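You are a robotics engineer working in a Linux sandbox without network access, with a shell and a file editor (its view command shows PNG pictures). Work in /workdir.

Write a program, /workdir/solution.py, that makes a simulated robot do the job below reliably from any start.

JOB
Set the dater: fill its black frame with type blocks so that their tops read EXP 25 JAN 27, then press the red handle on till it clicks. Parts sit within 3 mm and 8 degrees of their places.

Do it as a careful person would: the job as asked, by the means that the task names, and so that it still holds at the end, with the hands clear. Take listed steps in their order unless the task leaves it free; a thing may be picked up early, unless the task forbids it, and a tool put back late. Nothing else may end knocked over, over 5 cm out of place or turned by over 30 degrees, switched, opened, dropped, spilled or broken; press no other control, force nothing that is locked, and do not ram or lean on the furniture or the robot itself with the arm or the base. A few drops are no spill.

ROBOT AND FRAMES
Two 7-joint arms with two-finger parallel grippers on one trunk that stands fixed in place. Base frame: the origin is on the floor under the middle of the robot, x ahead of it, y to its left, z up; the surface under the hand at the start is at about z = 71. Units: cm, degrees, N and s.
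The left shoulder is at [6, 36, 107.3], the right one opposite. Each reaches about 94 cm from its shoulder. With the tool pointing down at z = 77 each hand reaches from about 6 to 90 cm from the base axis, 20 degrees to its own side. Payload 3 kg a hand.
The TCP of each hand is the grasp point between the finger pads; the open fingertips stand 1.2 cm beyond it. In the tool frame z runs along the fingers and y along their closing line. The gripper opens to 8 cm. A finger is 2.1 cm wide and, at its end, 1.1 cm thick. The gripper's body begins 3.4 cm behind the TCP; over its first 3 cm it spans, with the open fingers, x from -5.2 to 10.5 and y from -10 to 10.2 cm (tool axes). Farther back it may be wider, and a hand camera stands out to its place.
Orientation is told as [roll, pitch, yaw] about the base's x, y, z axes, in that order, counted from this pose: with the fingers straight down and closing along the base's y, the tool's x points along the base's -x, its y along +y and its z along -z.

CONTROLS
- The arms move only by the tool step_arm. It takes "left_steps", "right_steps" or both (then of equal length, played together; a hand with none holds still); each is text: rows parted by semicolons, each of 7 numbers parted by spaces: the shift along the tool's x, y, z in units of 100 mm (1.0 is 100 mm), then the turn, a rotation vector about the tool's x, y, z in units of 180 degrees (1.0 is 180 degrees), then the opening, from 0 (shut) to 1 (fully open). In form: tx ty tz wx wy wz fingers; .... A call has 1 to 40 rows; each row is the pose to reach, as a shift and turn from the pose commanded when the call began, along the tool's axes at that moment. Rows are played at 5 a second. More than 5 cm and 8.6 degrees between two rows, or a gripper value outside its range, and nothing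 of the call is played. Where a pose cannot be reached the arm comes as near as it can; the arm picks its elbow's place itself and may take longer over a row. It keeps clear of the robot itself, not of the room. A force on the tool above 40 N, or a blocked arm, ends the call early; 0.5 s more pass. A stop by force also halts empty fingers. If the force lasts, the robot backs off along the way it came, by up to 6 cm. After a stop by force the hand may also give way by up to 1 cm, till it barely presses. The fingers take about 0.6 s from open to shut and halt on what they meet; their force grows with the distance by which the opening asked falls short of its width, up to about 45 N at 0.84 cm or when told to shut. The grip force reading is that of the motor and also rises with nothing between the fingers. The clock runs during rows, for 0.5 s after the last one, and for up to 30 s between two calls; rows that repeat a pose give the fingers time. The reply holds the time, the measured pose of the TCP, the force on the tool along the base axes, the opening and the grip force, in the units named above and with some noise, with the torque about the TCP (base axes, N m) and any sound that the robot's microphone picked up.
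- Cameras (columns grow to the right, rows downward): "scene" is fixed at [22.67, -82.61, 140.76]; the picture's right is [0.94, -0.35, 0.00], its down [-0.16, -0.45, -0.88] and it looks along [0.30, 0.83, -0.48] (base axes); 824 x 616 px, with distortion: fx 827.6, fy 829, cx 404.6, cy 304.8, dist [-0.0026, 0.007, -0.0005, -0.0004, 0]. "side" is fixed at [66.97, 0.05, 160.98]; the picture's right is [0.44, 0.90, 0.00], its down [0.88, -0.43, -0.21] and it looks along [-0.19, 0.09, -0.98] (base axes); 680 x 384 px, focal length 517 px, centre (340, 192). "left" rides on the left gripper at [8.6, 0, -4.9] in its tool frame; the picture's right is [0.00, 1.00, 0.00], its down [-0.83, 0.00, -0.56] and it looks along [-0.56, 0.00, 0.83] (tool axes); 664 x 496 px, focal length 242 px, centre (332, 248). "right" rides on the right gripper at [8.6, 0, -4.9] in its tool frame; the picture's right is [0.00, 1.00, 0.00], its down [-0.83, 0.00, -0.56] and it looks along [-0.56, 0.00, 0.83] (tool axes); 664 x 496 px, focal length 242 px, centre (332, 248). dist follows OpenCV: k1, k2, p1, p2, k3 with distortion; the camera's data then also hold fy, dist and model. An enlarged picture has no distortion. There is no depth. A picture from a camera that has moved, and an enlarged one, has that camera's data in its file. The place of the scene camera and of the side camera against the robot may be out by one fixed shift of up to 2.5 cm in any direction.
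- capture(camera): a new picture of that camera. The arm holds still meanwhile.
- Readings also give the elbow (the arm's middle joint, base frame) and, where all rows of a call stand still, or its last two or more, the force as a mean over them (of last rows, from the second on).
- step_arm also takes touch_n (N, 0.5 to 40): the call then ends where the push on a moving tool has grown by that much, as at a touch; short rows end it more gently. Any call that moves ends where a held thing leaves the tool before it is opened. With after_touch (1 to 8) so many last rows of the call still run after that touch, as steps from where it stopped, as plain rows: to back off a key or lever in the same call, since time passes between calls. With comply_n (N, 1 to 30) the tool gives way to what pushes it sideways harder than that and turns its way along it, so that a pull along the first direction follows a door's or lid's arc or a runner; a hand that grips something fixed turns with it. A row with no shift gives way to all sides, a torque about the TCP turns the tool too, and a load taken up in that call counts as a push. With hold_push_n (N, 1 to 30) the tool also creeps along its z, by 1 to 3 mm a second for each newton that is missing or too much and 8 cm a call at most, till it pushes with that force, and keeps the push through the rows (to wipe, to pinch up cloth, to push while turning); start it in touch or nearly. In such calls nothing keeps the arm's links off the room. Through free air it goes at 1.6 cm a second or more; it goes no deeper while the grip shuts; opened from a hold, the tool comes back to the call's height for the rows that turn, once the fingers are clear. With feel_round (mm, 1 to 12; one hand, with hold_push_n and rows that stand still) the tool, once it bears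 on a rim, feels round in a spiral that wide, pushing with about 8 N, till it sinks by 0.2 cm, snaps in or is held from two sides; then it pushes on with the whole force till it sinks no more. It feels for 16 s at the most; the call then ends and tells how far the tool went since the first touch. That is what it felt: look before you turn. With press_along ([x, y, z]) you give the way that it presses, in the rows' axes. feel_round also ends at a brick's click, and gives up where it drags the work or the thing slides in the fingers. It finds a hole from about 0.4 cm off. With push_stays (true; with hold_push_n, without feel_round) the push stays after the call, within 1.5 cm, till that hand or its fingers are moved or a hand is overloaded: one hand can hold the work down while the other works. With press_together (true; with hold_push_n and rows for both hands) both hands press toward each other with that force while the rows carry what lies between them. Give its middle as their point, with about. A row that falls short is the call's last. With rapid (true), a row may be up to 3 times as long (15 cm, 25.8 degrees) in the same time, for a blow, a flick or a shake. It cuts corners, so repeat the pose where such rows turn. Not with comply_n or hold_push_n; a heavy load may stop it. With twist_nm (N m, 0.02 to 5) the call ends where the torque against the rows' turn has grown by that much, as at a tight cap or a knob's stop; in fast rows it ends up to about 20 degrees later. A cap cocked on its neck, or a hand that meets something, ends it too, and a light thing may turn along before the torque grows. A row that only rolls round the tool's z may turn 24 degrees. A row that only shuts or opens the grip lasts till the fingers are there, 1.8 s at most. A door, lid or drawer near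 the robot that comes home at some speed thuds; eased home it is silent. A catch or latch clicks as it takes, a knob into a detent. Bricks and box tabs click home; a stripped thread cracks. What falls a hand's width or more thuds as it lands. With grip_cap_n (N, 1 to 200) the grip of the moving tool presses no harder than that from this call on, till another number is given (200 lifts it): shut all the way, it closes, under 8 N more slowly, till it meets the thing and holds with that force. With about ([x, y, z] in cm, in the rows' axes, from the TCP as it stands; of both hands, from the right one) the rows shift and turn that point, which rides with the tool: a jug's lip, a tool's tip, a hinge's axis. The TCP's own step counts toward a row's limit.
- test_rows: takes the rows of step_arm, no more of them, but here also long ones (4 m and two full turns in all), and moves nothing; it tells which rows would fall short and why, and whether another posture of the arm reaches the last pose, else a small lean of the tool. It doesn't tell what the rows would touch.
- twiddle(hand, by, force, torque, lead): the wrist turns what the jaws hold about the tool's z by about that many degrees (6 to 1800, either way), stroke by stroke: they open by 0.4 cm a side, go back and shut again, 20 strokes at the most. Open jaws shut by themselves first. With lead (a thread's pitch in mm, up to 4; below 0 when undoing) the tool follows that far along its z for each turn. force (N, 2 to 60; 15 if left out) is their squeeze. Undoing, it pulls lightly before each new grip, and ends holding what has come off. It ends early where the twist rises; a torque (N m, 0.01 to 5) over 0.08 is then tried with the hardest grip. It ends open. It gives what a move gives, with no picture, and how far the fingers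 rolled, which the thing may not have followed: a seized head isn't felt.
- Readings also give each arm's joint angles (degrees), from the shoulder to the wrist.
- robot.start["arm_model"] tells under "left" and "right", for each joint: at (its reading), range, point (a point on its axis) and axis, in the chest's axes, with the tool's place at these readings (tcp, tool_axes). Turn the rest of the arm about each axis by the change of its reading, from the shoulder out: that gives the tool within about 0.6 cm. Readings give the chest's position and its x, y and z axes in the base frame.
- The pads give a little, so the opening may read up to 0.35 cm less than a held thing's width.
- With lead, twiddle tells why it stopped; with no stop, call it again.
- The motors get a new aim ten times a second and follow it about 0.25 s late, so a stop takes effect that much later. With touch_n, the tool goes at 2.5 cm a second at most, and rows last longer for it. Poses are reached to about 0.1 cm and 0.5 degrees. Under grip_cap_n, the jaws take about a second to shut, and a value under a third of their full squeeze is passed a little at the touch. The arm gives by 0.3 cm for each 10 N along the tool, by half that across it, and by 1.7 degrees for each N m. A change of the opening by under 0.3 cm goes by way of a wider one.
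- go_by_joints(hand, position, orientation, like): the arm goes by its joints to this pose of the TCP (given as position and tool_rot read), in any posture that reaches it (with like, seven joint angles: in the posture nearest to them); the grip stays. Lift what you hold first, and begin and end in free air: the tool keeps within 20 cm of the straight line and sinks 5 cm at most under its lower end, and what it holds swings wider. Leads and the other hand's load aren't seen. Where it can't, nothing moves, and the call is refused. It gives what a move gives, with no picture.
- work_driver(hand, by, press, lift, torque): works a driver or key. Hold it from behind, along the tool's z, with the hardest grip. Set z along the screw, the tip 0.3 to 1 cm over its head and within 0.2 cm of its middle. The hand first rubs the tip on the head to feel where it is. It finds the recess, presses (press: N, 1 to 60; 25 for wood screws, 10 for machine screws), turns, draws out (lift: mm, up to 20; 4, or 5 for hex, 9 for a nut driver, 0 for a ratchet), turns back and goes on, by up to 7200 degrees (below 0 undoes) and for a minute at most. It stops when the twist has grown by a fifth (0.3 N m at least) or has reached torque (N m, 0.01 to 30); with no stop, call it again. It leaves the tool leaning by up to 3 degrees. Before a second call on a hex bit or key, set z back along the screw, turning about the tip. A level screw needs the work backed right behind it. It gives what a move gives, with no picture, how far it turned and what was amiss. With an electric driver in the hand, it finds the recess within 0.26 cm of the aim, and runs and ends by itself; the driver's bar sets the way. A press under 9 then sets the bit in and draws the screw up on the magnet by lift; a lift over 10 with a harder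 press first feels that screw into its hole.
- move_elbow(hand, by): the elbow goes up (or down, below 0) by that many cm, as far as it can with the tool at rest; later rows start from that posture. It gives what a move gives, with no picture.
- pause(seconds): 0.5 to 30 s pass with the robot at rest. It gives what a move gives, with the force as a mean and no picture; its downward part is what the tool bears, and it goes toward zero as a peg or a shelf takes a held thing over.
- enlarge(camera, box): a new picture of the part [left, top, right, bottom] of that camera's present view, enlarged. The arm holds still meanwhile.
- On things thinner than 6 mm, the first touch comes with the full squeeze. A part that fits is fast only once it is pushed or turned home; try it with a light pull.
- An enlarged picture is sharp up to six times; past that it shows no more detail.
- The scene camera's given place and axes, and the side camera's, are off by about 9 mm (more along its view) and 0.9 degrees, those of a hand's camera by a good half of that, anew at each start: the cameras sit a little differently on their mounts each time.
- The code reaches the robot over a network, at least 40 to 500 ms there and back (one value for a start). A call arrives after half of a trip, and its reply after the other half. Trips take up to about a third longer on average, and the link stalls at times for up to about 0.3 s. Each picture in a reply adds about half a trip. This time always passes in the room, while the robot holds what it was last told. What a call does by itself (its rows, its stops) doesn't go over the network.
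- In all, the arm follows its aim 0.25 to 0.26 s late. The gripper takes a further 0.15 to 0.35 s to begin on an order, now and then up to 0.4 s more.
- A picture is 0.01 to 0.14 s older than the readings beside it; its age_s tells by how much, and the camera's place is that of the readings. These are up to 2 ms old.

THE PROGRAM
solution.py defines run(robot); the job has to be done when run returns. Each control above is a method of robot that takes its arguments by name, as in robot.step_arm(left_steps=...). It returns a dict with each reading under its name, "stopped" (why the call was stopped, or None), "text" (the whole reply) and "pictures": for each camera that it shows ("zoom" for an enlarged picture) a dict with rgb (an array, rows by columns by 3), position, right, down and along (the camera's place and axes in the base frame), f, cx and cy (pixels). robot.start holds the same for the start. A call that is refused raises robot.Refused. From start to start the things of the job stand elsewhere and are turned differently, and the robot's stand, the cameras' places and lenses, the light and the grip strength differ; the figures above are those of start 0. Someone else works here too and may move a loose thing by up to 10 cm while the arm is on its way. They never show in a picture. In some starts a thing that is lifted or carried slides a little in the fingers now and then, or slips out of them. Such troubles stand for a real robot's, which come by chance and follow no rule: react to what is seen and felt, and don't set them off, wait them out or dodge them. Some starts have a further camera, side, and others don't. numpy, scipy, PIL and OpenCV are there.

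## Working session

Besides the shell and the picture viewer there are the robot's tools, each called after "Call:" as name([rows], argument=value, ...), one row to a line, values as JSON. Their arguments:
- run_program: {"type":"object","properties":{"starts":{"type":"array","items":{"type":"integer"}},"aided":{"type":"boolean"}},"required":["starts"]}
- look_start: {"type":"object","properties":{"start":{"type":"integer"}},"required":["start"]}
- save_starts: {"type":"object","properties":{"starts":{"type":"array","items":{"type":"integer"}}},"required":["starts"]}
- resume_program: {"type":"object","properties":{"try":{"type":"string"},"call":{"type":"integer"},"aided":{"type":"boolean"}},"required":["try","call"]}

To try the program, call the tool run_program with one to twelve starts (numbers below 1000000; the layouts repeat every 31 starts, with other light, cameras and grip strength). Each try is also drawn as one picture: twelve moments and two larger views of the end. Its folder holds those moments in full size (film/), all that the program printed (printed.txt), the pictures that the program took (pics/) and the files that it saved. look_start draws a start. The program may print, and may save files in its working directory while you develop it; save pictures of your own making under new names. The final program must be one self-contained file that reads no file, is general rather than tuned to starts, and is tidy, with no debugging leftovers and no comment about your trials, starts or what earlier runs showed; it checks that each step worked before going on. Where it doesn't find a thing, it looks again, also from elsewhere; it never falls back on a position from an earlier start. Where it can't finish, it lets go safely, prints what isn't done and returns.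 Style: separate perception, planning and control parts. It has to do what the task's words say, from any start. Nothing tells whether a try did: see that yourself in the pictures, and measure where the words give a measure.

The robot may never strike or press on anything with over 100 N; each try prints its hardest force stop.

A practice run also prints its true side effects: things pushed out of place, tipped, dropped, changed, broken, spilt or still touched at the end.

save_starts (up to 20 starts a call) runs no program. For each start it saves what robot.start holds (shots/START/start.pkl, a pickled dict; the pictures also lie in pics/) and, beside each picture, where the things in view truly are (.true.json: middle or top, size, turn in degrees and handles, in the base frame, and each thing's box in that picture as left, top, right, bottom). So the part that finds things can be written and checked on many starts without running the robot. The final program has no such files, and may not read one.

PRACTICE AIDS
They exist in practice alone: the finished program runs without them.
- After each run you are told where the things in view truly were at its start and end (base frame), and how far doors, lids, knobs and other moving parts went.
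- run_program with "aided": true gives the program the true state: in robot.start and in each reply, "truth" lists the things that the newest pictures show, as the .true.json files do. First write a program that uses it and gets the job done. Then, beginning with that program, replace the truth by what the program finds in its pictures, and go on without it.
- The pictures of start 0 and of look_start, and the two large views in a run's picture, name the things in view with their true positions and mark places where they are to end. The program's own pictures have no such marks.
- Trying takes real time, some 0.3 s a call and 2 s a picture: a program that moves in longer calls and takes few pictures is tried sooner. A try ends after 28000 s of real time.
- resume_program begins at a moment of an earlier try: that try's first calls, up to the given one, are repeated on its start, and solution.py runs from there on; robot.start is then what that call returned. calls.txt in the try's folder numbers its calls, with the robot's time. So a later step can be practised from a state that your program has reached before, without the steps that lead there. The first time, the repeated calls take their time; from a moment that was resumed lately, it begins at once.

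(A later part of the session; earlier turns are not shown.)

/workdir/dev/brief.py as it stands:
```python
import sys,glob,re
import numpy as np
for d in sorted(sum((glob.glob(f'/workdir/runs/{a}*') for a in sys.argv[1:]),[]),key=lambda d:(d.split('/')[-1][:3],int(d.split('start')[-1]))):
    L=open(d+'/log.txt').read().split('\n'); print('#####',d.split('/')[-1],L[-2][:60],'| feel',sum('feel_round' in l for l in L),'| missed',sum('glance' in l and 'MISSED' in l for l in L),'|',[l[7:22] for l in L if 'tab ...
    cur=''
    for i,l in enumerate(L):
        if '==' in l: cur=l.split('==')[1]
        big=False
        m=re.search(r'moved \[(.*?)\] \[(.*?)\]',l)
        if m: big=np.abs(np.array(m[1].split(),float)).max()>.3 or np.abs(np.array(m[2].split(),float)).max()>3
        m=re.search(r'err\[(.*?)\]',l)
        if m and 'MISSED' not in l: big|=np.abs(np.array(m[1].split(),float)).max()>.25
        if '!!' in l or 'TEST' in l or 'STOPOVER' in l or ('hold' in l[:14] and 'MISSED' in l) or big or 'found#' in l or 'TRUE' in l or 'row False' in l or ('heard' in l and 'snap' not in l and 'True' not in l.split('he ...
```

Call:
run_program(starts=[31,34,37,45,48,40,43,52], aided=true)

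```text
start 31: the program ran to its end; ended at 697 s after 339 calls; force stops 0; side effects: none; picture: runs/022_start31/film.png
truly, at the start (base frame, cm): exp type block middle [54.8, -1.1, 72.9], turned -135.0 degrees; two type block middle [62.5, -5.2, 72.5], turned -114.0 degrees; five type block middle [57.2, 15.5, 72.5], turned -51.0 degrees; jan type block middle [74.8, 5.1, 72.5], turned -69.0 degrees; two type block middle [61.7, -11.3, 72.5], turned -4.0 degrees; seven type block middle [79.4, 10.1, 72.5], turned -134.0 degrees; dater handle middle [74.9, 15.0, 73.8], turned -151.0 degrees; kitchen scale tare button middle [65.0, -17.6, 72.9], slid to -0.0 (shut 0.0, open 0.2); kitchen scale middle [75.0, -19.8, 71.9], turned -135.0 degrees; three type block middle [51.1, -4.8, 72.9], turned -135.0 degrees; jun type block middle [58.9, 3.0, 72.9], turned -135.0 degrees; order card middle [83.8, -8.1, 71.0], turned -47.0 degrees; one type block middle [53.0, 5.7, 72.9], turned -135.0 degrees; black marker pen middle [82.0, 4.5, 71.9], turned 135.0 degrees; card offcut middle [91.2, -17.7, 71.0], turned -115.0 degrees; dater frame middle [69.7, 21.6, 72.8], turned -135.0 degrees
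truly, at the end (base frame, cm): exp type block middle [54.8, -1.1, 72.9], turned -135.0 degrees; two type block middle [63.2, 7.1, 73.2], turned 121.0 degrees; five type block middle [57.2, 15.5, 72.5], turned -51.0 degrees; jan type block middle [74.8, 5.1, 72.5], turned -69.0 degrees; two type block middle [61.7, -11.3, 72.5], turned -4.0 degrees; seven type block middle [79.4, 10.1, 72.5], turned -134.0 degrees; dater handle middle [74.9, 15.0, 73.8], turned -151.0 degrees; dater frame middle [69.7, 21.6, 72.8], turned -135.0 degrees; marker cap middle [85.6, 7.8, 72.0], turned 134.0 degrees; black marker pen middle [82.0, 4.5, 71.9], turned 135.0 degrees; jun type block middle [58.9, 3.0, 72.9], turned -135.0 degrees; one type block middle [53.0, 5.7, 72.9], turned -135.0 degrees
truly, parts that move: kitchen scale tare button slides from 0 (shut) to 2 (open) mm: -0 at the start, -0 to -0 on the way, -0 at the end; top cabinet drawer slides from 0 (shut) to 455 (open) mm: 0 at the start, 0 to 0 on the way, 0 at the end; right front corner flap turns from 0 (shut) to 90 (open) degrees: 0 at the start, 0 to 0 on the way, 0 at the end; right front corner flap tab turns from 0 (shut) to 60 (open) degrees: 0 at the start, 0 to 0 on the way, 0 at the end; right front corner flap turns from 0 (shut) to 90 (open) degrees: 0 at the start, 0 to 0 on the way, 0 at the end; right side wall front tab turns from 0 (shut) to 60 (open) degrees: -0 at the start, -0 to -0 on the way, -0 at the end; right side wall turns from 0 (shut) to 90 (open) degrees: 0 at the start, 0 to 0 on the way, 0 at the end; front wall turns from 0 (shut) to 90 (open) degrees: 0 at the start, 0 to 0 on the way, 0 at the end
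Stopped because the 2 block was not found. Not done: setting the EXP block, setting the 2 block, setting the 5 block, setting the JAN block, setting the 2 block, setting the 7 block, pressing the handle on.

start 34: the program ran to its end; ended at 1047 s after 561 calls; force stops 0; side effects: none; picture: runs/022_start34/film.png
truly, at the start (base frame, cm): exp type block middle [56.2, -11.9, 72.5], turned -29.0 degrees; two type block middle [45.8, -4.2, 72.5], turned -61.0 degrees; five type block middle [77.1, -0.8, 72.5], turned 16.0 degrees; jan type block middle [63.6, -11.6, 72.5], turned -157.0 degrees; two type block middle [67.0, -8.1, 72.5], turned -2.0 degrees; seven type block middle [64.1, -3.7, 72.5], turned 113.0 degrees; dater handle middle [74.2, 7.3, 73.8], turned 65.0 degrees; three type block middle [51.1, -11.9, 72.9], turned -135.0 degrees; kitchen scale tare button middle [65.0, -24.7, 72.9], slid to -0.0 (shut 0.0, open 0.2); jun type block middle [58.9, -4.0, 72.9], turned -135.0 degrees; dater frame middle [69.6, 14.5, 72.8], turned -135.0 degrees; one type block middle [53.0, -1.4, 72.9], turned -135.0 degrees; kitchen scale middle [75.0, -26.9, 71.9], turned -135.0 degrees; order card middle [83.8, -15.2, 71.0], turned -47.0 degrees; black marker pen middle [82.0, -2.6, 71.9], turned 135.0 degrees
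truly, at the end (base frame, cm): exp type block middle [56.2, -11.9, 72.5], turned -29.0 degrees; two type block middle [45.8, -4.2, 72.5], turned -61.0 degrees; five type block middle [77.1, -0.8, 72.5], turned 16.0 degrees; jan type block middle [63.6, -11.6, 72.5], turned -157.0 degrees; two type block middle [83.5, 23.1, 72.5], turned 120.0 degrees; seven type block middle [64.1, -3.7, 72.5], turned 114.0 degrees; dater handle middle [75.2, 3.5, 73.8], turned 68.0 degrees; dater frame middle [69.6, 14.5, 72.8], turned -135.0 degrees; marker cap middle [85.6, 0.7, 72.0], turned 134.0 degrees; black marker pen middle [82.0, -2.6, 71.9], turned 135.0 degrees; right front corner flap tab middle [115.4, 11.4, 74.0], turned to 0.0 degrees (shut 0.0, open 60.0); right front corner flap middle [115.5, 9.2, 74.0], turned to 0.0 degrees (shut 0.0, open 90.0); jun type block middle [58.9, -4.0, 72.9], turned -135.0 degrees; front wall middle [122.5, 16.4, 74.0], turned to 0.0 degrees (shut 0.0, open 90.0); one type block middle [53.0, -1.4, 72.9], turned -135.0 degrees; order card middle [83.8, -15.2, 71.0], turned -47.0 degrees
truly, parts that move: kitchen scale tare button slides from 0 (shut) to 2 (open) mm: -0 at the start, -0 to -0 on the way, -0 at the end; top cabinet drawer slides from 0 (shut) to 455 (open) mm: 0 at the start, 0 to 0 on the way, 0 at the end; right front corner flap tab turns from 0 (shut) to 60 (open) degrees: 0 at the start, 0 to 0 on the way, 0 at the end; right front corner flap turns from 0 (shut) to 90 (open) degrees: 0 at the start, 0 to 0 on the way, 0 at the end; front wall turns from 0 (shut) to 90 (open) degrees: 0 at the start, 0 to 0 on the way, 0 at the end
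Stopped because the 2 block could not be fitted: the fingers met something on their way down. Not done: setting the EXP block, setting the 2 block, setting the 5 block, setting the JAN block, setting the 2 block, setting the 7 block, pressing the handle on.

start 37: the program ran to its end; ended at 890 s after 464 calls; force stops 0; side effects: none; picture: runs/022_start37/film.png
truly, at the start (base frame, cm): exp type block middle [59.5, -4.8, 72.5], turned 61.0 degrees; two type block middle [71.6, 11.3, 72.5], turned 32.0 degrees; five type block middle [64.9, 5.3, 72.5], turned -78.0 degrees; jan type block middle [51.0, -10.8, 72.5], turned 139.0 degrees; two type block middle [52.6, 18.1, 72.5], turned -9.0 degrees; seven type block middle [59.2, 9.8, 72.5], turned -65.0 degrees; dater handle middle [74.9, 22.8, 73.8], turned -138.0 degrees; kitchen scale tare button middle [57.9, -17.6, 72.9], slid to -0.0 (shut 0.0, open 0.2); kitchen scale middle [67.9, -19.8, 71.9], turned -135.0 degrees; three type block middle [44.0, -4.8, 72.9], turned -135.0 degrees; jun type block middle [51.8, 3.1, 72.9], turned -135.0 degrees; order card middle [76.7, -8.1, 71.0], turned -47.0 degrees; one type block middle [46.0, 5.7, 72.9], turned -135.0 degrees; black marker pen middle [74.9, 4.5, 71.9], turned 135.0 degrees; dater frame middle [62.6, 21.6, 72.8], turned -135.0 degrees; card offcut middle [84.1, -17.7, 71.0], turned -115.0 degrees
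truly, at the end (base frame, cm): exp type block middle [59.5, -4.8, 72.5], turned 61.0 degrees; two type block middle [64.5, 23.4, 73.1], turned -135.0 degrees; five type block middle [63.3, 22.2, 73.1], turned -136.0 degrees; jan type block middle [51.0, -10.8, 72.5], turned 139.0 degrees; two type block middle [59.7, 18.6, 73.1], turned -135.0 degrees; seven type block middle [58.4, 17.5, 73.1], turned -135.0 degrees; dater handle middle [74.9, 22.8, 73.8], turned -138.0 degrees; jun type block middle [51.8, 3.1, 72.9], turned -135.0 degrees; kitchen scale tare button middle [57.9, -17.6, 72.9], slid to -0.0 (shut 0.0, open 0.2); three type block middle [44.0, -4.8, 72.9], turned -135.0 degrees; one type block middle [46.0, 5.7, 72.9], turned -135.0 degrees; kitchen scale middle [67.9, -19.8, 71.9], turned -135.0 degrees; black marker pen middle [74.9, 4.5, 71.9], turned 135.0 degrees; order card middle [76.7, -8.1, 71.0], turned -47.0 degrees; marker cap middle [78.6, 7.8, 72.0], turned 134.0 degrees; dater frame middle [62.6, 21.6, 72.8], turned -135.0 degrees
truly, parts that move: kitchen scale tare button slides from 0 (shut) to 2 (open) mm: -0 at the start, -0 to -0 on the way, -0 at the end; top cabinet drawer slides from 0 (shut) to 455 (open) mm: 0 at the start, 0 to 0 on the way, 0 at the end; right front corner flap tab turns from 0 (shut) to 60 (open) degrees: 0 at the start, 0 to 0 on the way, 0 at the end; right front corner flap turns from 0 (shut) to 90 (open) degrees: 0 at the start, 0 to 0 on the way, 0 at the end; right front corner flap turns from 0 (shut) to 90 (open) degrees: 0 at the start, 0 to 0 on the way, 0 at the end; front wall turns from 0 (shut) to 90 (open) degrees: 0 at the start, 0 to 0 on the way, 0 at the end; right side wall front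 tab turns from 0 (shut) to 60 (open) degrees: -0 at the start, -0 to -0 on the way, -0 at the end; right front corner flap turns from 0 (shut) to 90 (open) degrees: 0 at the start, 0 to 0 on the way, 0 at the end
Stopped because there is no way to get hold of the EXP block. Not done: setting the EXP block, setting the JAN block, pressing the handle on.

start 45: the program ran to its end; ended at 158 s after 109 calls; force stops 0; side effects: none; picture: runs/022_start45/film.png
truly, at the start (base frame, cm): exp type block middle [68.2, 6.6, 72.5], turned 178.0 degrees; two type block middle [59.1, -0.6, 72.5], turned -60.0 degrees; five type block middle [48.5, -7.6, 72.5], turned 124.0 degrees; jan type block middle [54.5, 15.3, 72.5], turned 135.0 degrees; two type block middle [53.9, -4.9, 72.5], turned -83.0 degrees; seven type block middle [62.3, 2.8, 72.5], turned 23.0 degrees; dater handle middle [68.7, 18.4, 73.8], turned -137.0 degrees; kitchen scale tare button middle [57.9, -17.6, 72.9], slid to -0.0 (shut 0.0, open 0.2); three type block middle [44.0, -4.8, 72.9], turned -135.0 degrees; jun type block middle [51.8, 3.0, 72.9], turned -135.0 degrees; kitchen scale middle [67.9, -19.8, 71.9], turned -135.0 degrees; one type block middle [46.0, 5.7, 72.9], turned -135.0 degrees; dater frame middle [62.6, 21.6, 72.8], turned -135.0 degrees; order card middle [76.7, -8.1, 71.0], turned -47.0 degrees; black marker pen middle [74.9, 4.5, 71.9], turned 135.0 degrees; marker cap middle [78.6, 7.8, 72.0], turned 134.0 degrees
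truly, at the end (base frame, cm): exp type block middle [68.2, 6.6, 72.5], turned 178.0 degrees; two type block middle [76.0, 29.0, 72.5], turned 20.0 degrees; five type block middle [48.5, -7.6, 72.5], turned 124.0 degrees; jan type block middle [54.5, 15.3, 72.5], turned 135.0 degrees; two type block middle [53.9, -4.9, 72.5], turned -83.0 degrees; seven type block middle [62.3, 2.8, 72.5], turned 23.0 degrees; dater handle middle [68.7, 18.4, 73.8], turned -137.0 degrees; dater frame middle [62.6, 21.6, 72.8], turned -135.0 degrees; marker cap middle [78.6, 7.8, 72.0], turned 134.0 degrees; black marker pen middle [74.9, 4.5, 71.9], turned 135.0 degrees; right front corner flap tab middle [108.4, 18.5, 74.0], turned to 0.0 degrees (shut 0.0, open 60.0); right front corner flap middle [108.5, 16.2, 74.0], turned to 0.0 degrees (shut 0.0, open 90.0); right front corner flap middle [108.7, 16.8, 73.9], turned to 0.0 degrees (shut 0.0, open 90.0); jun type block middle [51.8, 3.0, 72.9], turned -135.0 degrees; right side wall front tab middle [110.7, 11.7, 74.0], turned to -0.0 degrees (shut 0.0, open 60.0); one type block middle [46.0, 5.7, 72.9], turned -135.0 degrees
truly, parts that move: kitchen scale tare button slides from 0 (shut) to 2 (open) mm: -0 at the start, -0 to -0 on the way, -0 at the end; top cabinet drawer slides from 0 (shut) to 455 (open) mm: 0 at the start, 0 to 0 on the way, 0 at the end; right front corner flap tab turns from 0 (shut) to 60 (open) degrees: 0 at the start, 0 to 0 on the way, 0 at the end; right front corner flap turns from 0 (shut) to 90 (open) degrees: 0 at the start, 0 to 0 on the way, 0 at the end; right front corner flap turns from 0 (shut) to 90 (open) degrees: 0 at the start, 0 to 0 on the way, 0 at the end; right side wall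 front tab turns from 0 (shut) to 60 (open) degrees: -0 at the start, -0 to -0 on the way, -0 at the end
Stopped because there is no way to get hold of the 2 block. Not done: setting the EXP block, setting the 2 block, setting the 5 block, setting the JAN block, setting the 2 block, setting the 7 block, pressing the handle on.

start 48: the program ran to its end; ended at 518 s after 339 calls; force stops 0; side effects: none; picture: runs/022_start48/film.png
truly, at the start (base frame, cm): exp type block middle [46.9, -11.5, 72.5], turned 24.0 degrees; two type block middle [64.1, 6.1, 72.5], turned 133.0 degrees; five type block middle [59.8, 3.5, 72.5], turned 157.0 degrees; jan type block middle [35.3, 2.2, 72.5], turned 54.0 degrees; two type block middle [52.0, -5.0, 72.5], turned -32.0 degrees; seven type block middle [64.7, 1.7, 72.5], turned 100.0 degrees; dater handle middle [74.0, 23.7, 73.8], turned -137.0 degrees; kitchen scale tare button middle [54.4, -21.1, 72.9], slid to -0.0 (shut 0.0, open 0.2); dater frame middle [59.0, 18.0, 72.8], turned -135.0 degrees; kitchen scale middle [64.3, -23.3, 71.9], turned -135.0 degrees; three type block middle [40.4, -8.3, 72.9], turned -135.0 degrees; jun type block middle [48.3, -0.5, 72.9], turned -135.0 degrees; one type block middle [42.4, 2.1, 72.9], turned -135.0 degrees; order card middle [73.2, -11.7, 71.0], turned -47.0 degrees; black marker pen middle [71.4, 0.9, 71.9], turned 135.0 degrees; ink pad middle [76.0, -40.6, 71.8], turned -135.0 degrees
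truly, at the end (base frame, cm): exp type block middle [46.9, -11.5, 72.5], turned 24.0 degrees; two type block middle [62.3, 6.3, 72.5], turned 151.0 degrees; five type block middle [59.8, 3.5, 72.5], turned 157.0 degrees; jan type block middle [35.3, 2.2, 72.5], turned 54.0 degrees; two type block middle [52.0, -5.0, 72.5], turned -32.0 degrees; seven type block middle [64.7, 1.7, 72.5], turned 100.0 degrees; dater handle middle [74.0, 23.7, 73.8], turned -137.0 degrees; one type block middle [42.4, 2.1, 72.9], turned -135.0 degrees; three type block middle [40.4, -8.3, 72.9], turned -135.0 degrees; jun type block middle [48.3, -0.5, 72.9], turned -135.0 degrees; kitchen scale tare button middle [54.4, -21.1, 72.9], slid to -0.0 (shut 0.0, open 0.2); dater frame middle [59.0, 18.0, 72.8], turned -135.0 degrees
truly, parts that move: kitchen scale tare button slides from 0 (shut) to 2 (open) mm: -0 at the start, -0 to -0 on the way, -0 at the end; right front corner flap tab turns from 0 (shut) to 60 (open) degrees: 0 at the start, 0 to 0 on the way, 0 at the end; right front corner flap turns from 0 (shut) to 90 (open) degrees: 0 at the start, 0 to 0 on the way, 0 at the end; top cabinet drawer slides from 0 (shut) to 455 (open) mm: 0 at the start, 0 to 0 on the way, 0 at the end; right front corner flap turns from 0 (shut) to 90 (open) degrees: 0 at the start, 0 to 0 on the way, 0 at the end; right front corner flap turns from 0 (shut) to 90 (open) degrees: 0 at the start, 0 to 0 on the way, 0 at the end; right side wall front tab turns from 0 (shut) to 60 (open) degrees: -0 at the start, -0 to -0 on the way, -0 at the end; front wall turns from 0 (shut) to 90 (open) degrees: 0 at the start, 0 to 0 on the way, 0 at the end
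Stopped because the 2 block was not found. Not done: setting the EXP block, setting the 2 block, setting the 5 block, setting the JAN block, setting the 2 block, setting the 7 block, pressing the handle on.

start 40: the program ran to its end; ended at 946 s after 592 calls; force stops 0; side effects: none; picture: runs/022_start40/film.png
truly, at the start (base frame, cm): exp type block middle [50.9, -16.0, 72.5], turned -69.0 degrees; two type block middle [56.7, -3.8, 72.6], turned -149.0 degrees; five type block middle [35.9, -4.6, 72.5], turned 114.0 degrees; jan type block middle [53.5, -8.4, 72.5], turned 82.0 degrees; two type block middle [43.7, 1.4, 72.5], turned 154.0 degrees; seven type block middle [58.1, -14.3, 72.5], turned -149.0 degrees; dater handle middle [69.0, 3.0, 73.8], turned 73.0 degrees; kitchen scale tare button middle [57.9, -24.7, 72.9], slid to -0.0 (shut 0.0, open 0.2); kitchen scale middle [67.9, -26.9, 71.9], turned -135.0 degrees; dater frame middle [62.6, 14.5, 72.8], turned -135.0 degrees; three type block middle [44.0, -11.9, 72.9], turned -135.0 degrees; jun type block middle [51.8, -4.0, 72.9], turned -135.0 degrees; order card middle [76.7, -15.2, 71.0], turned -47.0 degrees; one type block middle [46.0, -1.4, 72.9], turned -135.0 degrees; ink pad middle [79.5, -44.2, 71.8], turned -135.0 degrees; card offcut middle [84.2, -24.7, 71.0], turned -115.0 degrees
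truly, at the end (base frame, cm): exp type block middle [66.3, 18.3, 73.1], turned -135.0 degrees; two type block middle [59.7, 11.6, 73.1], turned -135.0 degrees; five type block middle [63.3, 15.2, 73.1], turned -136.0 degrees; jan type block middle [53.5, -8.4, 72.5], turned 81.0 degrees; two type block middle [64.5, 16.4, 73.1], turned -135.0 degrees; seven type block middle [58.4, 10.4, 73.1], turned -135.0 degrees; dater handle middle [69.0, 3.0, 73.8], turned 73.0 degrees; jun type block middle [51.8, -4.0, 72.9], turned -135.0 degrees; three type block middle [44.0, -11.9, 72.9], turned -135.0 degrees; one type block middle [46.0, -1.4, 72.9], turned -135.0 degrees; kitchen scale tare button middle [57.9, -24.7, 72.9], slid to -0.0 (shut 0.0, open 0.2); black marker pen middle [74.9, -2.6, 71.9], turned 135.0 degrees; kitchen scale middle [67.9, -26.9, 71.9], turned -135.0 degrees; dater frame middle [62.6, 14.5, 72.8], turned -135.0 degrees; order card middle [76.7, -15.2, 71.0], turned -47.0 degrees; marker cap middle [78.6, 0.7, 72.0], turned 134.0 degrees
truly, parts that move: kitchen scale tare button slides from 0 (shut) to 2 (open) mm: -0 at the start, -0 to -0 on the way, -0 at the end; top cabinet drawer slides from 0 (shut) to 455 (open) mm: 0 at the start, 0 to 0 on the way, 0 at the end; right front corner flap tab turns from 0 (shut) to 60 (open) degrees: 0 at the start, 0 to 0 on the way, 0 at the end; right front corner flap turns from 0 (shut) to 90 (open) degrees: 0 at the start, 0 to 0 on the way, 0 at the end; right front corner flap turns from 0 (shut) to 90 (open) degrees: 0 at the start, 0 to 0 on the way, 0 at the end; right front corner flap turns from 0 (shut) to 90 (open) degrees: 0 at the start, 0 to 0 on the way, 0 at the end
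Stopped because there is no way to get hold of the JAN block. Not done: setting the JAN block, pressing the handle on.

start 43: the program ran to its end; ended at 940 s after 550 calls; force stops 0; side effects: none; picture: runs/022_start43/film.png
truly, at the start (base frame, cm): exp type block middle [58.3, -11.7, 72.9], turned -135.0 degrees; two type block middle [84.4, -0.6, 72.5], turned -105.0 degrees; five type block middle [59.7, 4.9, 72.5], turned 139.0 degrees; jan type block middle [79.6, 4.7, 72.5], turned 120.0 degrees; two type block middle [62.6, -24.2, 72.5], turned -19.0 degrees; seven type block middle [67.0, 2.4, 72.5], turned 139.0 degrees; dater handle middle [69.0, -15.0, 73.8], turned -162.0 degrees; three type block middle [54.6, -15.4, 72.9], turned -135.0 degrees; one type block middle [56.6, -4.9, 72.9], turned -135.0 degrees; jun type block middle [62.4, -7.6, 72.9], turned -135.0 degrees; kitchen scale tare button middle [68.5, -28.2, 72.9], slid to -0.0 (shut 0.0, open 0.2); dater frame middle [73.2, 11.0, 72.8], turned -135.0 degrees; kitchen scale middle [78.5, -30.4, 71.9], turned -135.0 degrees
truly, at the end (base frame, cm): exp type block middle [58.3, -11.7, 72.9], turned -135.0 degrees; two type block middle [74.1, -0.5, 71.7], turned 140.0 degrees; five type block middle [59.7, 4.9, 72.5], turned 139.0 degrees; jan type block middle [79.6, 4.7, 72.5], turned 120.0 degrees; two type block middle [62.6, -24.2, 72.5], turned -19.0 degrees; seven type block middle [67.0, 2.4, 72.5], turned 139.0 degrees; dater handle middle [69.0, -15.0, 73.8], turned -162.0 degrees; dater frame middle [73.2, 11.0, 72.8], turned -135.0 degrees; jun type block middle [62.4, -7.6, 72.9], turned -135.0 degrees; black marker pen middle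 [85.6, -6.1, 71.9], turned 135.0 degrees; marker cap middle [89.2, -2.8, 72.0], turned 134.0 degrees; one type block middle [56.6, -4.9, 72.9], turned -135.0 degrees; three type block middle [54.6, -15.4, 72.9], turned -135.0 degrees; order card middle [87.3, -18.7, 71.0], turned -47.0 degrees; kitchen scale tare button middle [68.5, -28.2, 72.9], slid to -0.0 (shut 0.0, open 0.2); kitchen scale middle [78.5, -30.4, 71.9], turned -135.0 degrees
truly, parts that move: kitchen scale tare button slides from 0 (shut) to 2 (open) mm: -0 at the start, -0 to -0 on the way, -0 at the end; top cabinet drawer slides from 0 (shut) to 455 (open) mm: 0 at the start, 0 to 0 on the way, 0 at the end; right front corner flap tab turns from 0 (shut) to 60 (open) degrees: 0 at the start, 0 to 0 on the way, 0 at the end
Stopped because the 2 block could not be fitted: sabotage. Not done: setting the EXP block, setting the 2 block, setting the 5 block, setting the JAN block, setting the 2 block, setting the 7 block, pressing the handle on.

start 52: the program ran to its end; ended at 194 s after 129 calls; force stops 0; side effects: none; picture: runs/022_start52/film.png
truly, at the start (base frame, cm): exp type block middle [82.9, 14.1, 72.5], turned 64.0 degrees; two type block middle [80.0, 23.0, 72.5], turned -100.0 degrees; five type block middle [75.8, 17.5, 72.5], turned -72.0 degrees; jan type block middle [59.5, -2.0, 72.5], turned 76.0 degrees; two type block middle [50.3, 3.0, 72.9], turned -135.0 degrees; seven type block middle [50.8, 8.4, 72.5], turned 41.0 degrees; dater handle middle [71.8, 2.1, 73.8], turned -140.0 degrees; kitchen scale tare button middle [68.5, -14.1, 72.9], slid to -0.0 (shut 0.0, open 0.2); three type block middle [54.6, -1.3, 72.9], turned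 -135.0 degrees; jun type block middle [62.4, 6.6, 72.9], turned -135.0 degrees; kitchen scale middle [78.5, -16.3, 71.9], turned -135.0 degrees; one type block middle [56.6, 9.2, 72.9], turned -135.0 degrees; order card middle [87.3, -4.6, 71.0], turned -47.0 degrees; black marker pen middle [85.6, 8.0, 71.9], turned 135.0 degrees; dater frame middle [73.2, 25.1, 72.8], turned -135.0 degrees
truly, at the end (base frame, cm): exp type block middle [82.9, 14.1, 72.5], turned 64.0 degrees; two type block middle [97.8, 31.3, 72.1], turned 12.0 degrees; five type block middle [75.8, 17.5, 72.5], turned -72.0 degrees; jan type block middle [59.5, -2.0, 72.5], turned 76.0 degrees; two type block middle [50.3, 3.0, 72.9], turned -135.0 degrees; seven type block middle [50.8, 8.4, 72.5], turned 41.0 degrees; dater handle middle [71.8, 2.1, 73.8], turned -140.0 degrees; kitchen scale tare button middle [68.5, -14.1, 72.9], slid to -0.0 (shut 0.0, open 0.2); three type block middle [54.6, -1.3, 72.9], turned -135.0 degrees; jun type block middle [62.4, 6.6, 72.9], turned -135.0 degrees; kitchen scale middle [78.5, -16.3, 71.9], turned -135.0 degrees; one type block middle [56.6, 9.2, 72.9], turned -135.0 degrees; order card middle [87.3, -4.6, 71.0], turned -47.0 degrees; black marker pen middle [85.6, 8.0, 71.9], turned 135.0 degrees; marker cap middle [89.2, 11.3, 72.0], turned 134.0 degrees; card offcut middle [94.8, -14.1, 71.0], turned -115.0 degrees
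truly, parts that move: kitchen scale tare button slides from 0 (shut) to 2 (open) mm: -0 at the start, -0 to -0 on the way, -0 at the end; top cabinet drawer slides from 0 (shut) to 455 (open) mm: 0 at the start, 0 to 0 on the way, 0 at the end; right front corner flap tab turns from 0 (shut) to 60 (open) degrees: 0 at the start, 0 to 0 on the way, 0 at the end; right front corner flap turns from 0 (shut) to 90 (open) degrees: 0 at the start, 0 to 0 on the way, 0 at the end; right front corner flap turns from 0 (shut) to 90 (open) degrees: 0 at the start, 0 to 0 on the way, 0 at the end; right side wall front tab turns from 0 (shut) to 60 (open) degrees: -0 at the start, -0 to -0 on the way, -0 at the end; front wall turns from 0 (shut) to 90 (open) degrees: 0 at the start, 0 to 0 on the way, 0 at the end
Stopped because there is no way to get hold of the 2 block. Not done: setting the EXP block, setting the 2 block, setting the 5 block, setting the JAN block, setting the 2 block, setting the 7 block, pressing the handle on.
```

```bash
cd /workdir && python3 dev/brief.py 022 | grep -v "^.\{8\} .\{6\}    TEST" | cut -c1-175 | head -150; grep -h TEST runs/022_start45/log.txt runs/022_start40/log.txt runs/022_start37/log.txt| cut -c1-330 | head -12
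```

```text
##### 022_start31  697.1 end calls 339 real 577 cpu 90 | feel 0 | missed 0 | ['table 70.90 fra'] ['0.017']
 2 1      106.7 !! SABOTAGE lean 30 [64.33 0.86 80.56 | -117.8 t30.1]
 2 1      108.7 !! Dropped sabotage in fit
 2 1      108.7    TRUE [([63.2, 7.1, 73.2], 121.0, 152), ([61.7, -11.3, 72.5], -4.0, 0)]
 2 1      108.7 !! search 2 near [64.29  0.98 80.27]
 2 1      571.4 !! Setback a pose is out of reach in play
 2 1      571.4 !! Setback a pose is out of reach in play
 2 1      571.4 !! Setback a pose is out of reach in play
 2 1      571.4 !! Setback a pose is out of reach in play
 2 1      571.4 !! Setback a pose is out of reach in play
 2 1      571.4 !! Setback a pose is out of reach in play
 2 1      692.8 !! Unfinished the 2 block was not found in search
##### 022_start34 1047.2 end calls 561 real 1062 cpu 359 | feel 0 | missed 16 | ['table 70.98 fra'] ['0.021', '0.018']
 2 1       77.9 !! SABOTAGE lean 40 [68.66 0.19 81.72 | -46.0 t40.0]
 2 1       79.5 !! Dropped sabotage in fit
 2 1       79.5    TRUE [([45.8, -4.2, 72.5], -61.0, 0), ([69.5, 6.5, 71.7], 113.0, 90)]
 2 1       79.5 !! search 2 near [68.51  0.12 81.53]
 2 1      113.4    found#77 ['[45.82 -4.17 73.97 | -60.9 t0.2]', '[70.11 5.12 71.68 | 111.0 t90.0]']
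 2 1      133.9   plan STOPOVER cost 25.7 fitter open 0.0 tool [69.70 6.50 73.58 | 15.0 l0.0] grasp [ 1.9  -0.11 -1.4 ] goal [67.99 3.04 71.68 | 111.5 t90.0]
 2 1      150.8 !! drag [70.09 5.13 71.68 | 111.2 t90.0] -> [67.99 3.04 71.68 | 111.5 t90.0]
 2 1      174.3   plan STOPOVER cost 25.2 fitter open 0.0 tool [67.59 4.39 73.58 | -165.0 l0.0] grasp [ 1.9  -0.11 -1.4 ] goal [69.41 4.46 71.68 | 111.4 t90.0]
 2 1      194.1 !! drag [68.04 3.01 71.68 | 111.4 t90.0] -> [69.41 4.46 71.68 | 111.4 t90.0]
 2 1      223.1   plan STOPOVER cost 24.4 fitter open 0.0 tool [68.91 5.70 73.58 | 45.0 l0.0] grasp [ 1.9  -0.11 -1.4 ] goal [68.32 2.63 71.68 | 111.2 t90.0]
 2 1      240.6 !! Setback the fingers met something on their way down in reach_for
 2 1      258.6   plan STOPOVER cost 24.4 fitter open 0.0 tool [68.91 5.72 73.58 | -135.0 l0.0] grasp [ 1.9  -0.11 -1.4 ] goal [68.31 2.64 71.68 | 111.0 t90.0]
 2 1      279.6 !! drag [69.32 4.39 71.68 | 111.1 t90.0] -> [68.31 2.64 71.68 | 111.0 t90.0]
 2 1      309.3   plan STOPOVER cost 27.9 fitter open 0.0 tool [68.06 4.26 73.58 | 15.0 l0.0] grasp [ 1.9  -0.11 -1.4 ] goal [68.47 -3.09 71.68 | 111.3 t90.0]
 2 1      325.7 !! drag [68.41 2.89 71.68 | 111.2 t90.0] -> [68.47 -3.09 71.68 | 111.3 t90.0]
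 2 1      377.8   plan STOPOVER cost 38.9 fitter open 2.8 tool [68.13 -1.60 72.81 | -67.6 l10.0] grasp [ 1.12 -0.   -1.1 ] goal [80.50 26.00 71.68 | 80.0 t90.0]
 2 1      416.9 !! Setback the fingers met something on their way down in reach_for
 2 1      457.1   plan STOPOVER cost 39.1 fitter open 2.8 tool [68.41 -2.17 72.81 | -67.6 l10.0] grasp [ 1.12 -0.   -0.5 ] goal [80.50 26.00 71.68 | 80.0 t90.0]
 2 1      498.1 !! Setback the fingers met something on their way down in reach_for
 2 1      613.9   plan STOPOVER cost 41.6 HELPER open 2.8 tool [68.14 -1.64 72.81 | 112.4 l10.0] grasp [ 1.12  0.   -1.1 ] goal [71.50 -8.50 71.68 | 20.0 t90.0]
 2 1      630.7 !! Setback the fingers met something on their way down in reach_for
 2 1      665.9   plan STOPOVER cost 41.2 HELPER open 3.4 tool [68.15 -1.99 72.73 | 112.2 l35.0] grasp [ 1.05  0.   -0.8 ] goal [67.00 -7.00 73.98 | -40.0 t0.0]
 2 1      694.0 !! Setback the fingers met something on their way down in reach_for
 2 1      727.1   plan STOPOVER cost 41.9 HELPER open 2.8 tool [68.28 -2.25 72.81 | 112.6 l10.0] grasp [ 1.12  0.   -0.5 ] goal [71.50 -8.50 71.68 | 20.0 t90.0]
 2 1      754.5 !! Setback the fingers met something on their way down in reach_for
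 2 1      809.2   plan STOPOVER cost 22.8 fitter open 0.0 tool [68.04 -1.38 73.58 | 15.0 l0.0] grasp [ 1.9  -0.11 -1.4 ] goal [70.02 -8.51 71.68 | 112.1 t90.0]
 2 1      836.4 !! drag [68.59 -2.65 71.68 | 112.3 t90.0] -> [70.02 -8.51 71.68 | 112.1 t90.0]
 2 1      880.2   plan STOPOVER cost 25.8 fitter open 3.4 tool [69.46 -6.77 72.64 | -67.8 l0.0] grasp [ 0.96 -0.   -1.1 ] goal [80.50 26.00 71.68 | 80.0 t90.0]
 2 1      934.7   hold#503 MISSED [80.55 25.83 78.24 | 80.3 t89.8]  err[ 0.01  0.01 -0.07] yaw4.1 tilt 90
 2 1      986.0   plan STOPOVER cost 21.2 fitter open 3.4 tool [80.59 26.81 72.73 | 79.8 l35.0] grasp [ 1.05  0.   -0.8 ] goal [83.50 23.00 73.98 | 120.0 t0.0]
 2 1     1044.4 !! Unfinished the 2 block could not be fitted: the fingers met something on their way down in bring
##### 022_start37  889.8 end calls 464 real 772 cpu 152 | feel 0 | missed 16 | ['table 70.98 fra'] ['0.023']
 2 1       99.7 !! SABOTAGE lean 40 [55.32 19.62 80.78 | -40.1 t39.7]
 2 1      101.7 !! Dropped sabotage in fit
 2 1      101.7    TRUE [([71.6, 11.3, 72.5], 32.0, 0), ([53.2, 15.6, 72.2], 60.0, 90)]
 2 1      101.7 !! search 2 near [55.47 19.51 80.75]
 2 1      114.8    found#64 ['[71.53 11.42 73.98 | 32.1 t0.0]', '[54.34 14.93 72.11 | 116.9 t90.3]']
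 2 1      140.6   plan STOPOVER cost 25.0 fitter open 0.0 tool [53.19 15.53 74.54 | -0.0 l0.0] grasp [ 1.95  1.39 -1.34] goal [51.81 16.45 72.16 | 117.1 t89.8]
 2 1      174.2 !! drag [54.42 14.97 72.17 | 117.1 t89.9] -> [51.81 16.45 72.16 | 117.1 t89.8]
 2 1      244.7   plan STOPOVER cost 32.4 fitter open 0.0 tool [53.28 15.90 73.58 | 45.0 l0.0] grasp [ 1.9   0.06 -1.36] goal [53.04 16.62 71.68 | 146.6 t90.0]
 2 1      298.1 !! drag [54.46 15.24 71.68 | 146.7 t90.0] -> [53.04 16.62 71.68 | 146.6 t90.0]
 2 1      366.9   plan STOPOVER cost 34.3 fitter open 3.4 tool [52.17 17.30 72.64 | -33.3 l0.0] grasp [ 0.96 -0.   -1.1 ] goal [64.00 12.50 71.68 | 180.0 t90.0]
 2 1      429.4   hold#203 MISSED [63.90 12.42 78.15 | -179.8 t90.2]  err[-0.2   0.02 -0.15] yaw-83.0 tilt 90
 2 1      481.9   plan STOPOVER cost 20.2 fitter open 3.4 tool [63.77 12.64 72.71 | -179.8 l30.0] grasp [ 1.02  0.   -0.2 ] goal [79.00 39.50 73.98 | -100.0 t0.0]
 2 1      519.5   hold#252 MISSED [79.18 39.51 80.52 | -100.1 t0.4]  err[-0.03  0.01 -0.08] yaw-0.1 tilt 0
 2 1      534.7   glance#261 2 seen [78.99 39.55 74.41 | -100.1 t2.1] res 21 err[-0.13  0.    0.41] yaw-0.1 tilt 0
 5 2      616.3 !! SABOTAGE lean 30 [63.56 19.26 80.47 | -124.7 t29.9]
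 5 2      618.3 !! Dropped sabotage in fit
 5 2      618.3    TRUE [([61.9, 22.6, 74.2], 128.0, 90)]
 5 2      618.3 !! search 5 near [63.32 18.98 80.41]
 5 2      630.1    found#315 ['[60.50 23.31 74.20 | -26.1 t90.1]']
 5 2      666.4   plan STOPOVER cost 20.7 fitter open 3.4 tool [60.67 23.22 75.20 | -26.0 l29.8] grasp [ 1.02  0.   -0.2 ] goal [71.50 8.00 73.98 | -160.0 t0.0]
 5 2      705.7 !! Setback the place on the table is not free in put_down
 EXP 0    880.1 !! Unfinished there is no way to get hold of the EXP block in plan
##### 022_start40  945.7 end calls 592 real 911 cpu 200 | feel 0 | missed 5 | ['table 70.96 fra'] ['0.017', '0.030']
 2 1       82.6 !! SABOTAGE lean 40 [59.73 3.14 82.61 | -141.8 t45.5]
 2 1       84.3    #56 {} [59.7, 3.28, 82.45] [-0.3, -0.2, -0.3] 5.01 ['heard: thud']
 2 1       84.3 !! Dropped sabotage in fit
 2 1       84.3    TRUE [([65.2, 9.1, 72.1], 104.0, 90), ([43.7, 1.4, 72.5], 154.0, 0)]
 2 1       84.3 !! search 2 near [59.7   3.28 82.45]
 2 1      133.0    found#86 ['[43.81 1.43 73.96 | 154.5 t0.0]']
 5 2      196.9 !! SABOTAGE lean 40 [55.18 9.61 80.46 | -166.6 t39.9]
 5 2      198.6 !! Dropped sabotage in fit
 5 2      198.6    TRUE [([52.0, 6.2, 72.9], 98.0, 90)]
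 5 2      198.6 !! search 5 near [55.13  9.57 80.75]
 5 2      214.3    found#144 ['[51.77 4.86 72.78 | -100.5 t89.8]']
 5 2      279.8   plan STOPOVER cost 28.0 HELPER open 3.4 tool [51.81 5.13 73.82 | 79.3 l29.8] grasp [-1.02  0.   -0.2 ] goal [64.00 -8.50 73.96 | -20.0 t0.0]
 5 2      313.9 !! Setback the place on the table is not free in put_down
 5 2      318.9 !! Dropped the part slipped out of the fingers in play
 5 2      318.9    TRUE [([63.7, -0.5, 71.7], -92.0, 90)]
 5 2      318.9 !! search 5 near [63.12 -8.23 75.38]
 5 2      344.5    found#216 ['[62.97 0.78 71.66 | -61.5 t90.0]']
 5 2      371.2   plan STOPOVER cost 22.9 fitter open 0.0 tool [63.52 -0.41 73.56 | 15.0 l0.0] grasp [ 1.9  -0.08 -1.37] goal [59.94 -4.36 71.66 | -61.7 t90.0]
 5 2      387.7 !! drag [63.07 0.89 71.66 | -61.5 t90.0] -> [59.94 -4.36 71.66 | -61.7 t90.0]
 5 2      426.5   plan STOPOVER cost 25.7 fitter open 3.4 tool [60.76 -5.02 72.85 | -62.4 l15.0] grasp [ 1.19  0.   -1.1 ] goal [61.00 -5.50 71.66 | -160.0 t90.0]
 5 2      458.7 !! Dropped the part slipped out of the fingers in play
 5 2      458.7    TRUE [([60.1, -6.0, 71.7], -132.0, 90)]
 5 2      458.7 !! search 5 near [60.12 -5.75 79.44]
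 5 2      462.6    found#284 ['[61.20 -4.80 71.66 | -131.8 t90.0]']
 5 2      496.0   plan STOPOVER cost 23.4 fitter open 3.4 tool [60.47 -5.60 72.62 | -132.1 l0.0] grasp [ 0.96  0.   -1.1 ] goal [61.00 -5.50 71.66 | -160.0 t90.0]
 5 2      564.6   plan STOPOVER cost 20.3 fitter open 3.4 tool [60.82 -5.58 72.68 | -160.0 l30.0] grasp [ 1.02  0.   -0.2 ] goal [76.00 17.00 73.96 | 80.0 t0.0]
 2 4      696.0   plan STOPOVER cost 30.0 fitter open 2.0 tool [66.49 9.50 72.98 | -166.2 l30.0] grasp [ 0.    0.92 -0.2 ] goal [77.50 14.00 72.06 | 160.0 t90.0]
 2 4      766.0   plan STOPOVER cost 13.5 fitter open 2.6 tool [77.44 13.59 73.00 | -109.7 l35.0] grasp [ 0.    0.95 -0.5 ] goal [74.50 15.50 73.96 | -20.0 t0.0]
 JAN 3    938.3 !! Unfinished there is no way to get hold of the JAN block in plan
##### 022_start43  939.8 end calls 550 real 999 cpu 356 | feel 0 | missed 5 | ['table 70.99 fra'] ['0.017']
 2 1       70.5   plan STOPOVER cost 12.1 fitter open 2.6 tool [83.84 -0.55 73.79 | 165.2 l30.0] grasp [-0.   -0.57 -0.2 ] goal [74.50 0.50 73.99 | -100.0 t0.0]
 2 1       94.7 !! SABOTAGE lean 40 [75.79 0.20 83.65 | -100.5 t40.1]
 2 1       96.4    #68 {} [75.32, 0.44, 83.44] [0.0, -0.8, 0.2] 5.01 ['heard: thud']
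 2 1       96.4 !! Dropped sabotage in put_down
 2 1       96.4    TRUE [([80.7, 8.3, 71.7], -178.0, 90), ([62.6, -24.2, 72.5], -19.0, 0)]
 2 1       96.4 !! search 2 near [75.32  0.44 83.44]
 2 1      107.7    found#76 ['[62.56 -24.26 73.99 | -19.2 t0.0]', '[76.78 7.88 73.99 | -166.9 t17.9]']
 2 1      149.9   plan STOPOVER cost 35.0 fitter open 4.2 tool [80.69 8.25 72.58 | -94.9 l15.0] grasp [-0.89  0.   -1.5 ] goal [74.50 2.00 71.69 | 160.0 t90.0]
 2 1      186.7   hold#119 MISSED [74.50 2.10 78.26 | 160.1 t90.2]  err[ 0.01 -0.02 -0.04] yaw-150.0 tilt 90
 2 1      230.5   plan STOPOVER cost 25.3 fitter open 3.4 tool [75.09 1.83 72.65 | -19.1 l0.0] grasp [-0.96  0.   -0.5 ] goal [73.00 0.50 71.69 | 140.0 t90.0]
 2 1      296.4   plan STOPOVER cost 24.8 fitter open 3.4 tool [73.85 -0.24 72.65 | -40.8 l0.0] grasp [-0.96  0.   -1.1 ] goal [73.00 0.50 71.69 | 140.0 t90.0]
 2 1      363.4   plan STOPOVER cost 24.8 fitter open 3.4 tool [73.77 -0.25 72.65 | -40.3 l0.0] grasp [-0.96  0.   -1.1 ] goal [73.00 0.50 71.69 | 140.0 t90.0]
 2 1      428.9   plan STOPOVER cost 24.8 fitter open 3.4 tool [73.75 -0.20 72.65 | -39.5 l0.0] grasp [-0.96  0.   -1.1 ] goal [73.00 0.50 71.69 | 140.0 t90.0]
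 2 1      497.2   plan STOPOVER cost 24.8 fitter open 3.4 tool [73.81 -0.15 72.65 | -40.1 l0.0] grasp [-0.96  0.   -1.1 ] goal [73.00 0.50 71.69 | 140.0 t90.0]
 2 1      566.5   plan STOPOVER cost 24.8 fitter open 3.4 tool [73.81 -0.17 72.65 | -40.2 l0.0] grasp [-0.96  0.   -1.1 ] goal [73.00 0.50 71.69 | 140.0 t90.0]
 2 1      632.2   plan STOPOVER cost 24.8 fitter open 3.4 tool [73.86 -0.16 72.65 | -39.1 l0.0] grasp [-0.96  0.   -1.1 ] goal [73.00 0.50 71.69 | 140.0 t90.0]
 2 1      697.2   plan STOPOVER cost 24.8 fitter open 3.4 tool [73.89 -0.21 72.65 | -39.4 l0.0] grasp [-0.96  0.   -1.1 ] goal [73.00 0.50 71.69 | 140.0 t90.0]
 2 1      762.0   plan STOPOVER cost 24.8 fitter open 3.4 tool [73.76 -0.24 72.65 | -39.6 l0.0] grasp [-0.96  0.   -1.1 ] goal [73.00 0.50 71.69 | 140.0 t90.0]
 2 1      831.5   plan STOPOVER cost 24.8 fitter open 3.4 tool [73.82 -0.22 72.65 | -40.3 l0.0] grasp [-0.96  0.   -1.1 ] goal [73.00 0.50 71.69 | 140.0 t90.0]
 2 1      896.4   plan STOPOVER cost 24.8 fitter open 3.4 tool [73.83 -0.23 72.65 | -39.5 l0.0] grasp [-0.96  0.   -1.1 ] goal [73.00 0.50 71.69 | 140.0 t90.0]
 2 1      936.1 !! Unfinished the 2 block could not be fitted: sabotage in bring
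##### 022_start45  157.8 end calls 109 real 196 cpu 41 | feel 0 | missed 0 | ['table 70.97 fra'] ['0.020']
 2 1       81.4 !! SABOTAGE lean 30 [61.25 8.45 80.67 | -87.9 t30.2]
 2 1       83.2 !! Dropped sabotage in fit
 2 1       83.2    TRUE [([57.4, 8.9, 73.3], -140.0, 90), ([53.9, -4.9, 72.5], -83.0, 0)]
 2 1       83.2 !! search 2 near [61.16  8.43 80.48]
 2 1       87.6    found#61 ['[53.93 -4.82 73.97 | -82.6 t0.0]', '[56.53 10.37 73.64 | -139.1 t90.6]']
 2 1      107.7   plan STOPOVER cost 19.6 fitter open 2.6 tool [56.71 9.78 74.29 | -50.1 l35.3] grasp [ 0.    0.95 -0.5 ] goal [76.00 29.00 73.97 | 20.0 t0.0]
 2 1      153.1 !! Unfinished there is no way to get hold of the 2 block in plan
##### 022_start48  518.2 end calls 339 real 536 cpu 102 | feel 0 | missed 0 | ['table 70.95 fra'] ['0.027']
 2 1       73.9 !! SABOTAGE lean 30 [63.11 9.62 80.56 | 157.7 t30.1]
 2 1       75.5 !! Dropped sabotage in fit
 2 1       75.5    TRUE [([62.3, 6.3, 72.5], 151.0, 180), ([52.0, -5.0, 72.5], -32.0, 0)]
 2 1       75.5 !! search 2 near [63.19  9.71 80.37]
 2 1      453.0 !! Setback a pose is out of reach in play
 2 1      453.0 !! Setback a pose is out of reach in play
 2 1      453.0 !! Setback a pose is out of reach in play
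 2 1      453.0 !! Setback a pose is out of reach in play
 2 1      453.0 !! Setback a pose is out of reach in play
 2 1      453.0 !! Setback a pose is out of reach in play
 2 1      453.0 !! Setback a pose is out of reach in play
 2 1      453.0 !! Setback a pose is out of reach in play
 2 1      515.5 !! Unfinished the 2 block was not found in search
##### 022_start52  193.6 end calls 129 real 205 cpu 40 | feel 0 | missed 0 | ['table 71.05 fra'] ['0.021']
 2 1       79.1 !! SABOTAGE lean 30 [77.45 24.99 80.73 | -116.9 t29.8]
 2 1       80.8 !! Dropped sabotage in fit
 2 1       80.8    TRUE [([97.8, 31.3, 72.1], 12.0, 90), ([50.3, 3.0, 72.9], -135.0, 0)]
 2 1       80.8 !! search 2 near [77.42 24.72 80.47]
 2 1      177.0    found#116 ['[50.36 2.87 74.38 | -134.8 t0.1]', '[97.45 32.72 72.15 | 11.7 t90.0]']
 2 1      193.6 !! Unfinished there is no way to get hold of the 2 block in plan
 153.1    TEST left hand would fall short: row 29, 30, 31, 32, 33 (row 29: joint 7 at its end (1 is at the shoulder); short by 0.2 cm and 99.0 degrees; another posture of the arm reaches the last pose)
 153.1    TEST left hand would fall short: row 13, 14, 15, 16, 17, 18, 19, 20, 21 (row 13: joint 2, 7 at its end (1 is at the shoulder); short by 0.3 cm and 93.0 degrees; another posture of the arm reaches the last pose)
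 153.1    TEST left hand would fall short: row 34, 35, 36, 37, 38, 39 (row 34: joint 7 at its end (1 is at the shoulder); short by 0.2 cm and 99.0 degrees; another posture of the arm reaches the last pose)
 153.1    TEST left hand would fall short: row 14, 15, 16, 17, 18, 19, 20, 21, 22, 23, 24 (row 14: joint 7 at its end (1 is at the shoulder); short by 0.1 cm and 90.0 degrees; another posture of the arm reaches the last pose)
 153.1    TEST left hand would fall short: row 19, 20, 21 (row 19: joint 2, 7 at its end (1 is at the shoulder); short by 0.3 cm and 96.0 degrees; another posture of the arm reaches the last pose)
 153.1    TEST left hand would fall short: row 14, 15, 16, 17, 18, 19, 20, 21, 22, 23, 24 (row 14: joint 2, 7 at its end (1 is at the shoulder); short by 0.2 cm and 103.0 degrees; another posture of the arm reaches the last pose)
 175.2    TEST left hand would fall short: row 29, 30, 31, 32, 33 (row 29: joint 7 at its end (1 is at the shoulder); short by 0.4 cm and 59.0 degrees; another posture of the arm reaches the last pose)
 279.8    TEST right hand would fall short: row 19, 20, 21, 22, 23, 24 (row 19: joint 2, 7 at its end (1 is at the shoulder); short by 0.5 cm and 89.0 degrees; another posture of the arm reaches the last pose)
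 279.8    TEST right hand would fall short: row 18, 19, 20, 21, 22, 23, 24, 25 (row 18: joint 7 at its end (1 is at the shoulder); short by 0.2 cm and 62.0 degrees; another posture of the arm reaches the last pose)
 814.5    TEST left hand would fall short: row 29, 30, 31 (row 29: joint 7 at its end (1 is at the shoulder); short by 0.3 cm and 95.0 degrees; another posture of the arm reaches the last pose)
 814.5    TEST left hand would fall short: row 12, 13, 14, 15, 16, 17, 18, 19, 20, 21, 22, 23, 24, 25 (row 12: joint 7 at its end (1 is at the shoulder); short by 0.0 cm and 105.0 degrees; another posture of the arm reaches the last pose)
 938.3    TEST left hand would fall short: row 30, 31, 32, 33, 34 (row 30: joint 7 at its end (1 is at the shoulder); short by 0.2 cm and 61.0 degrees; another posture of the arm reaches the last pose)
```

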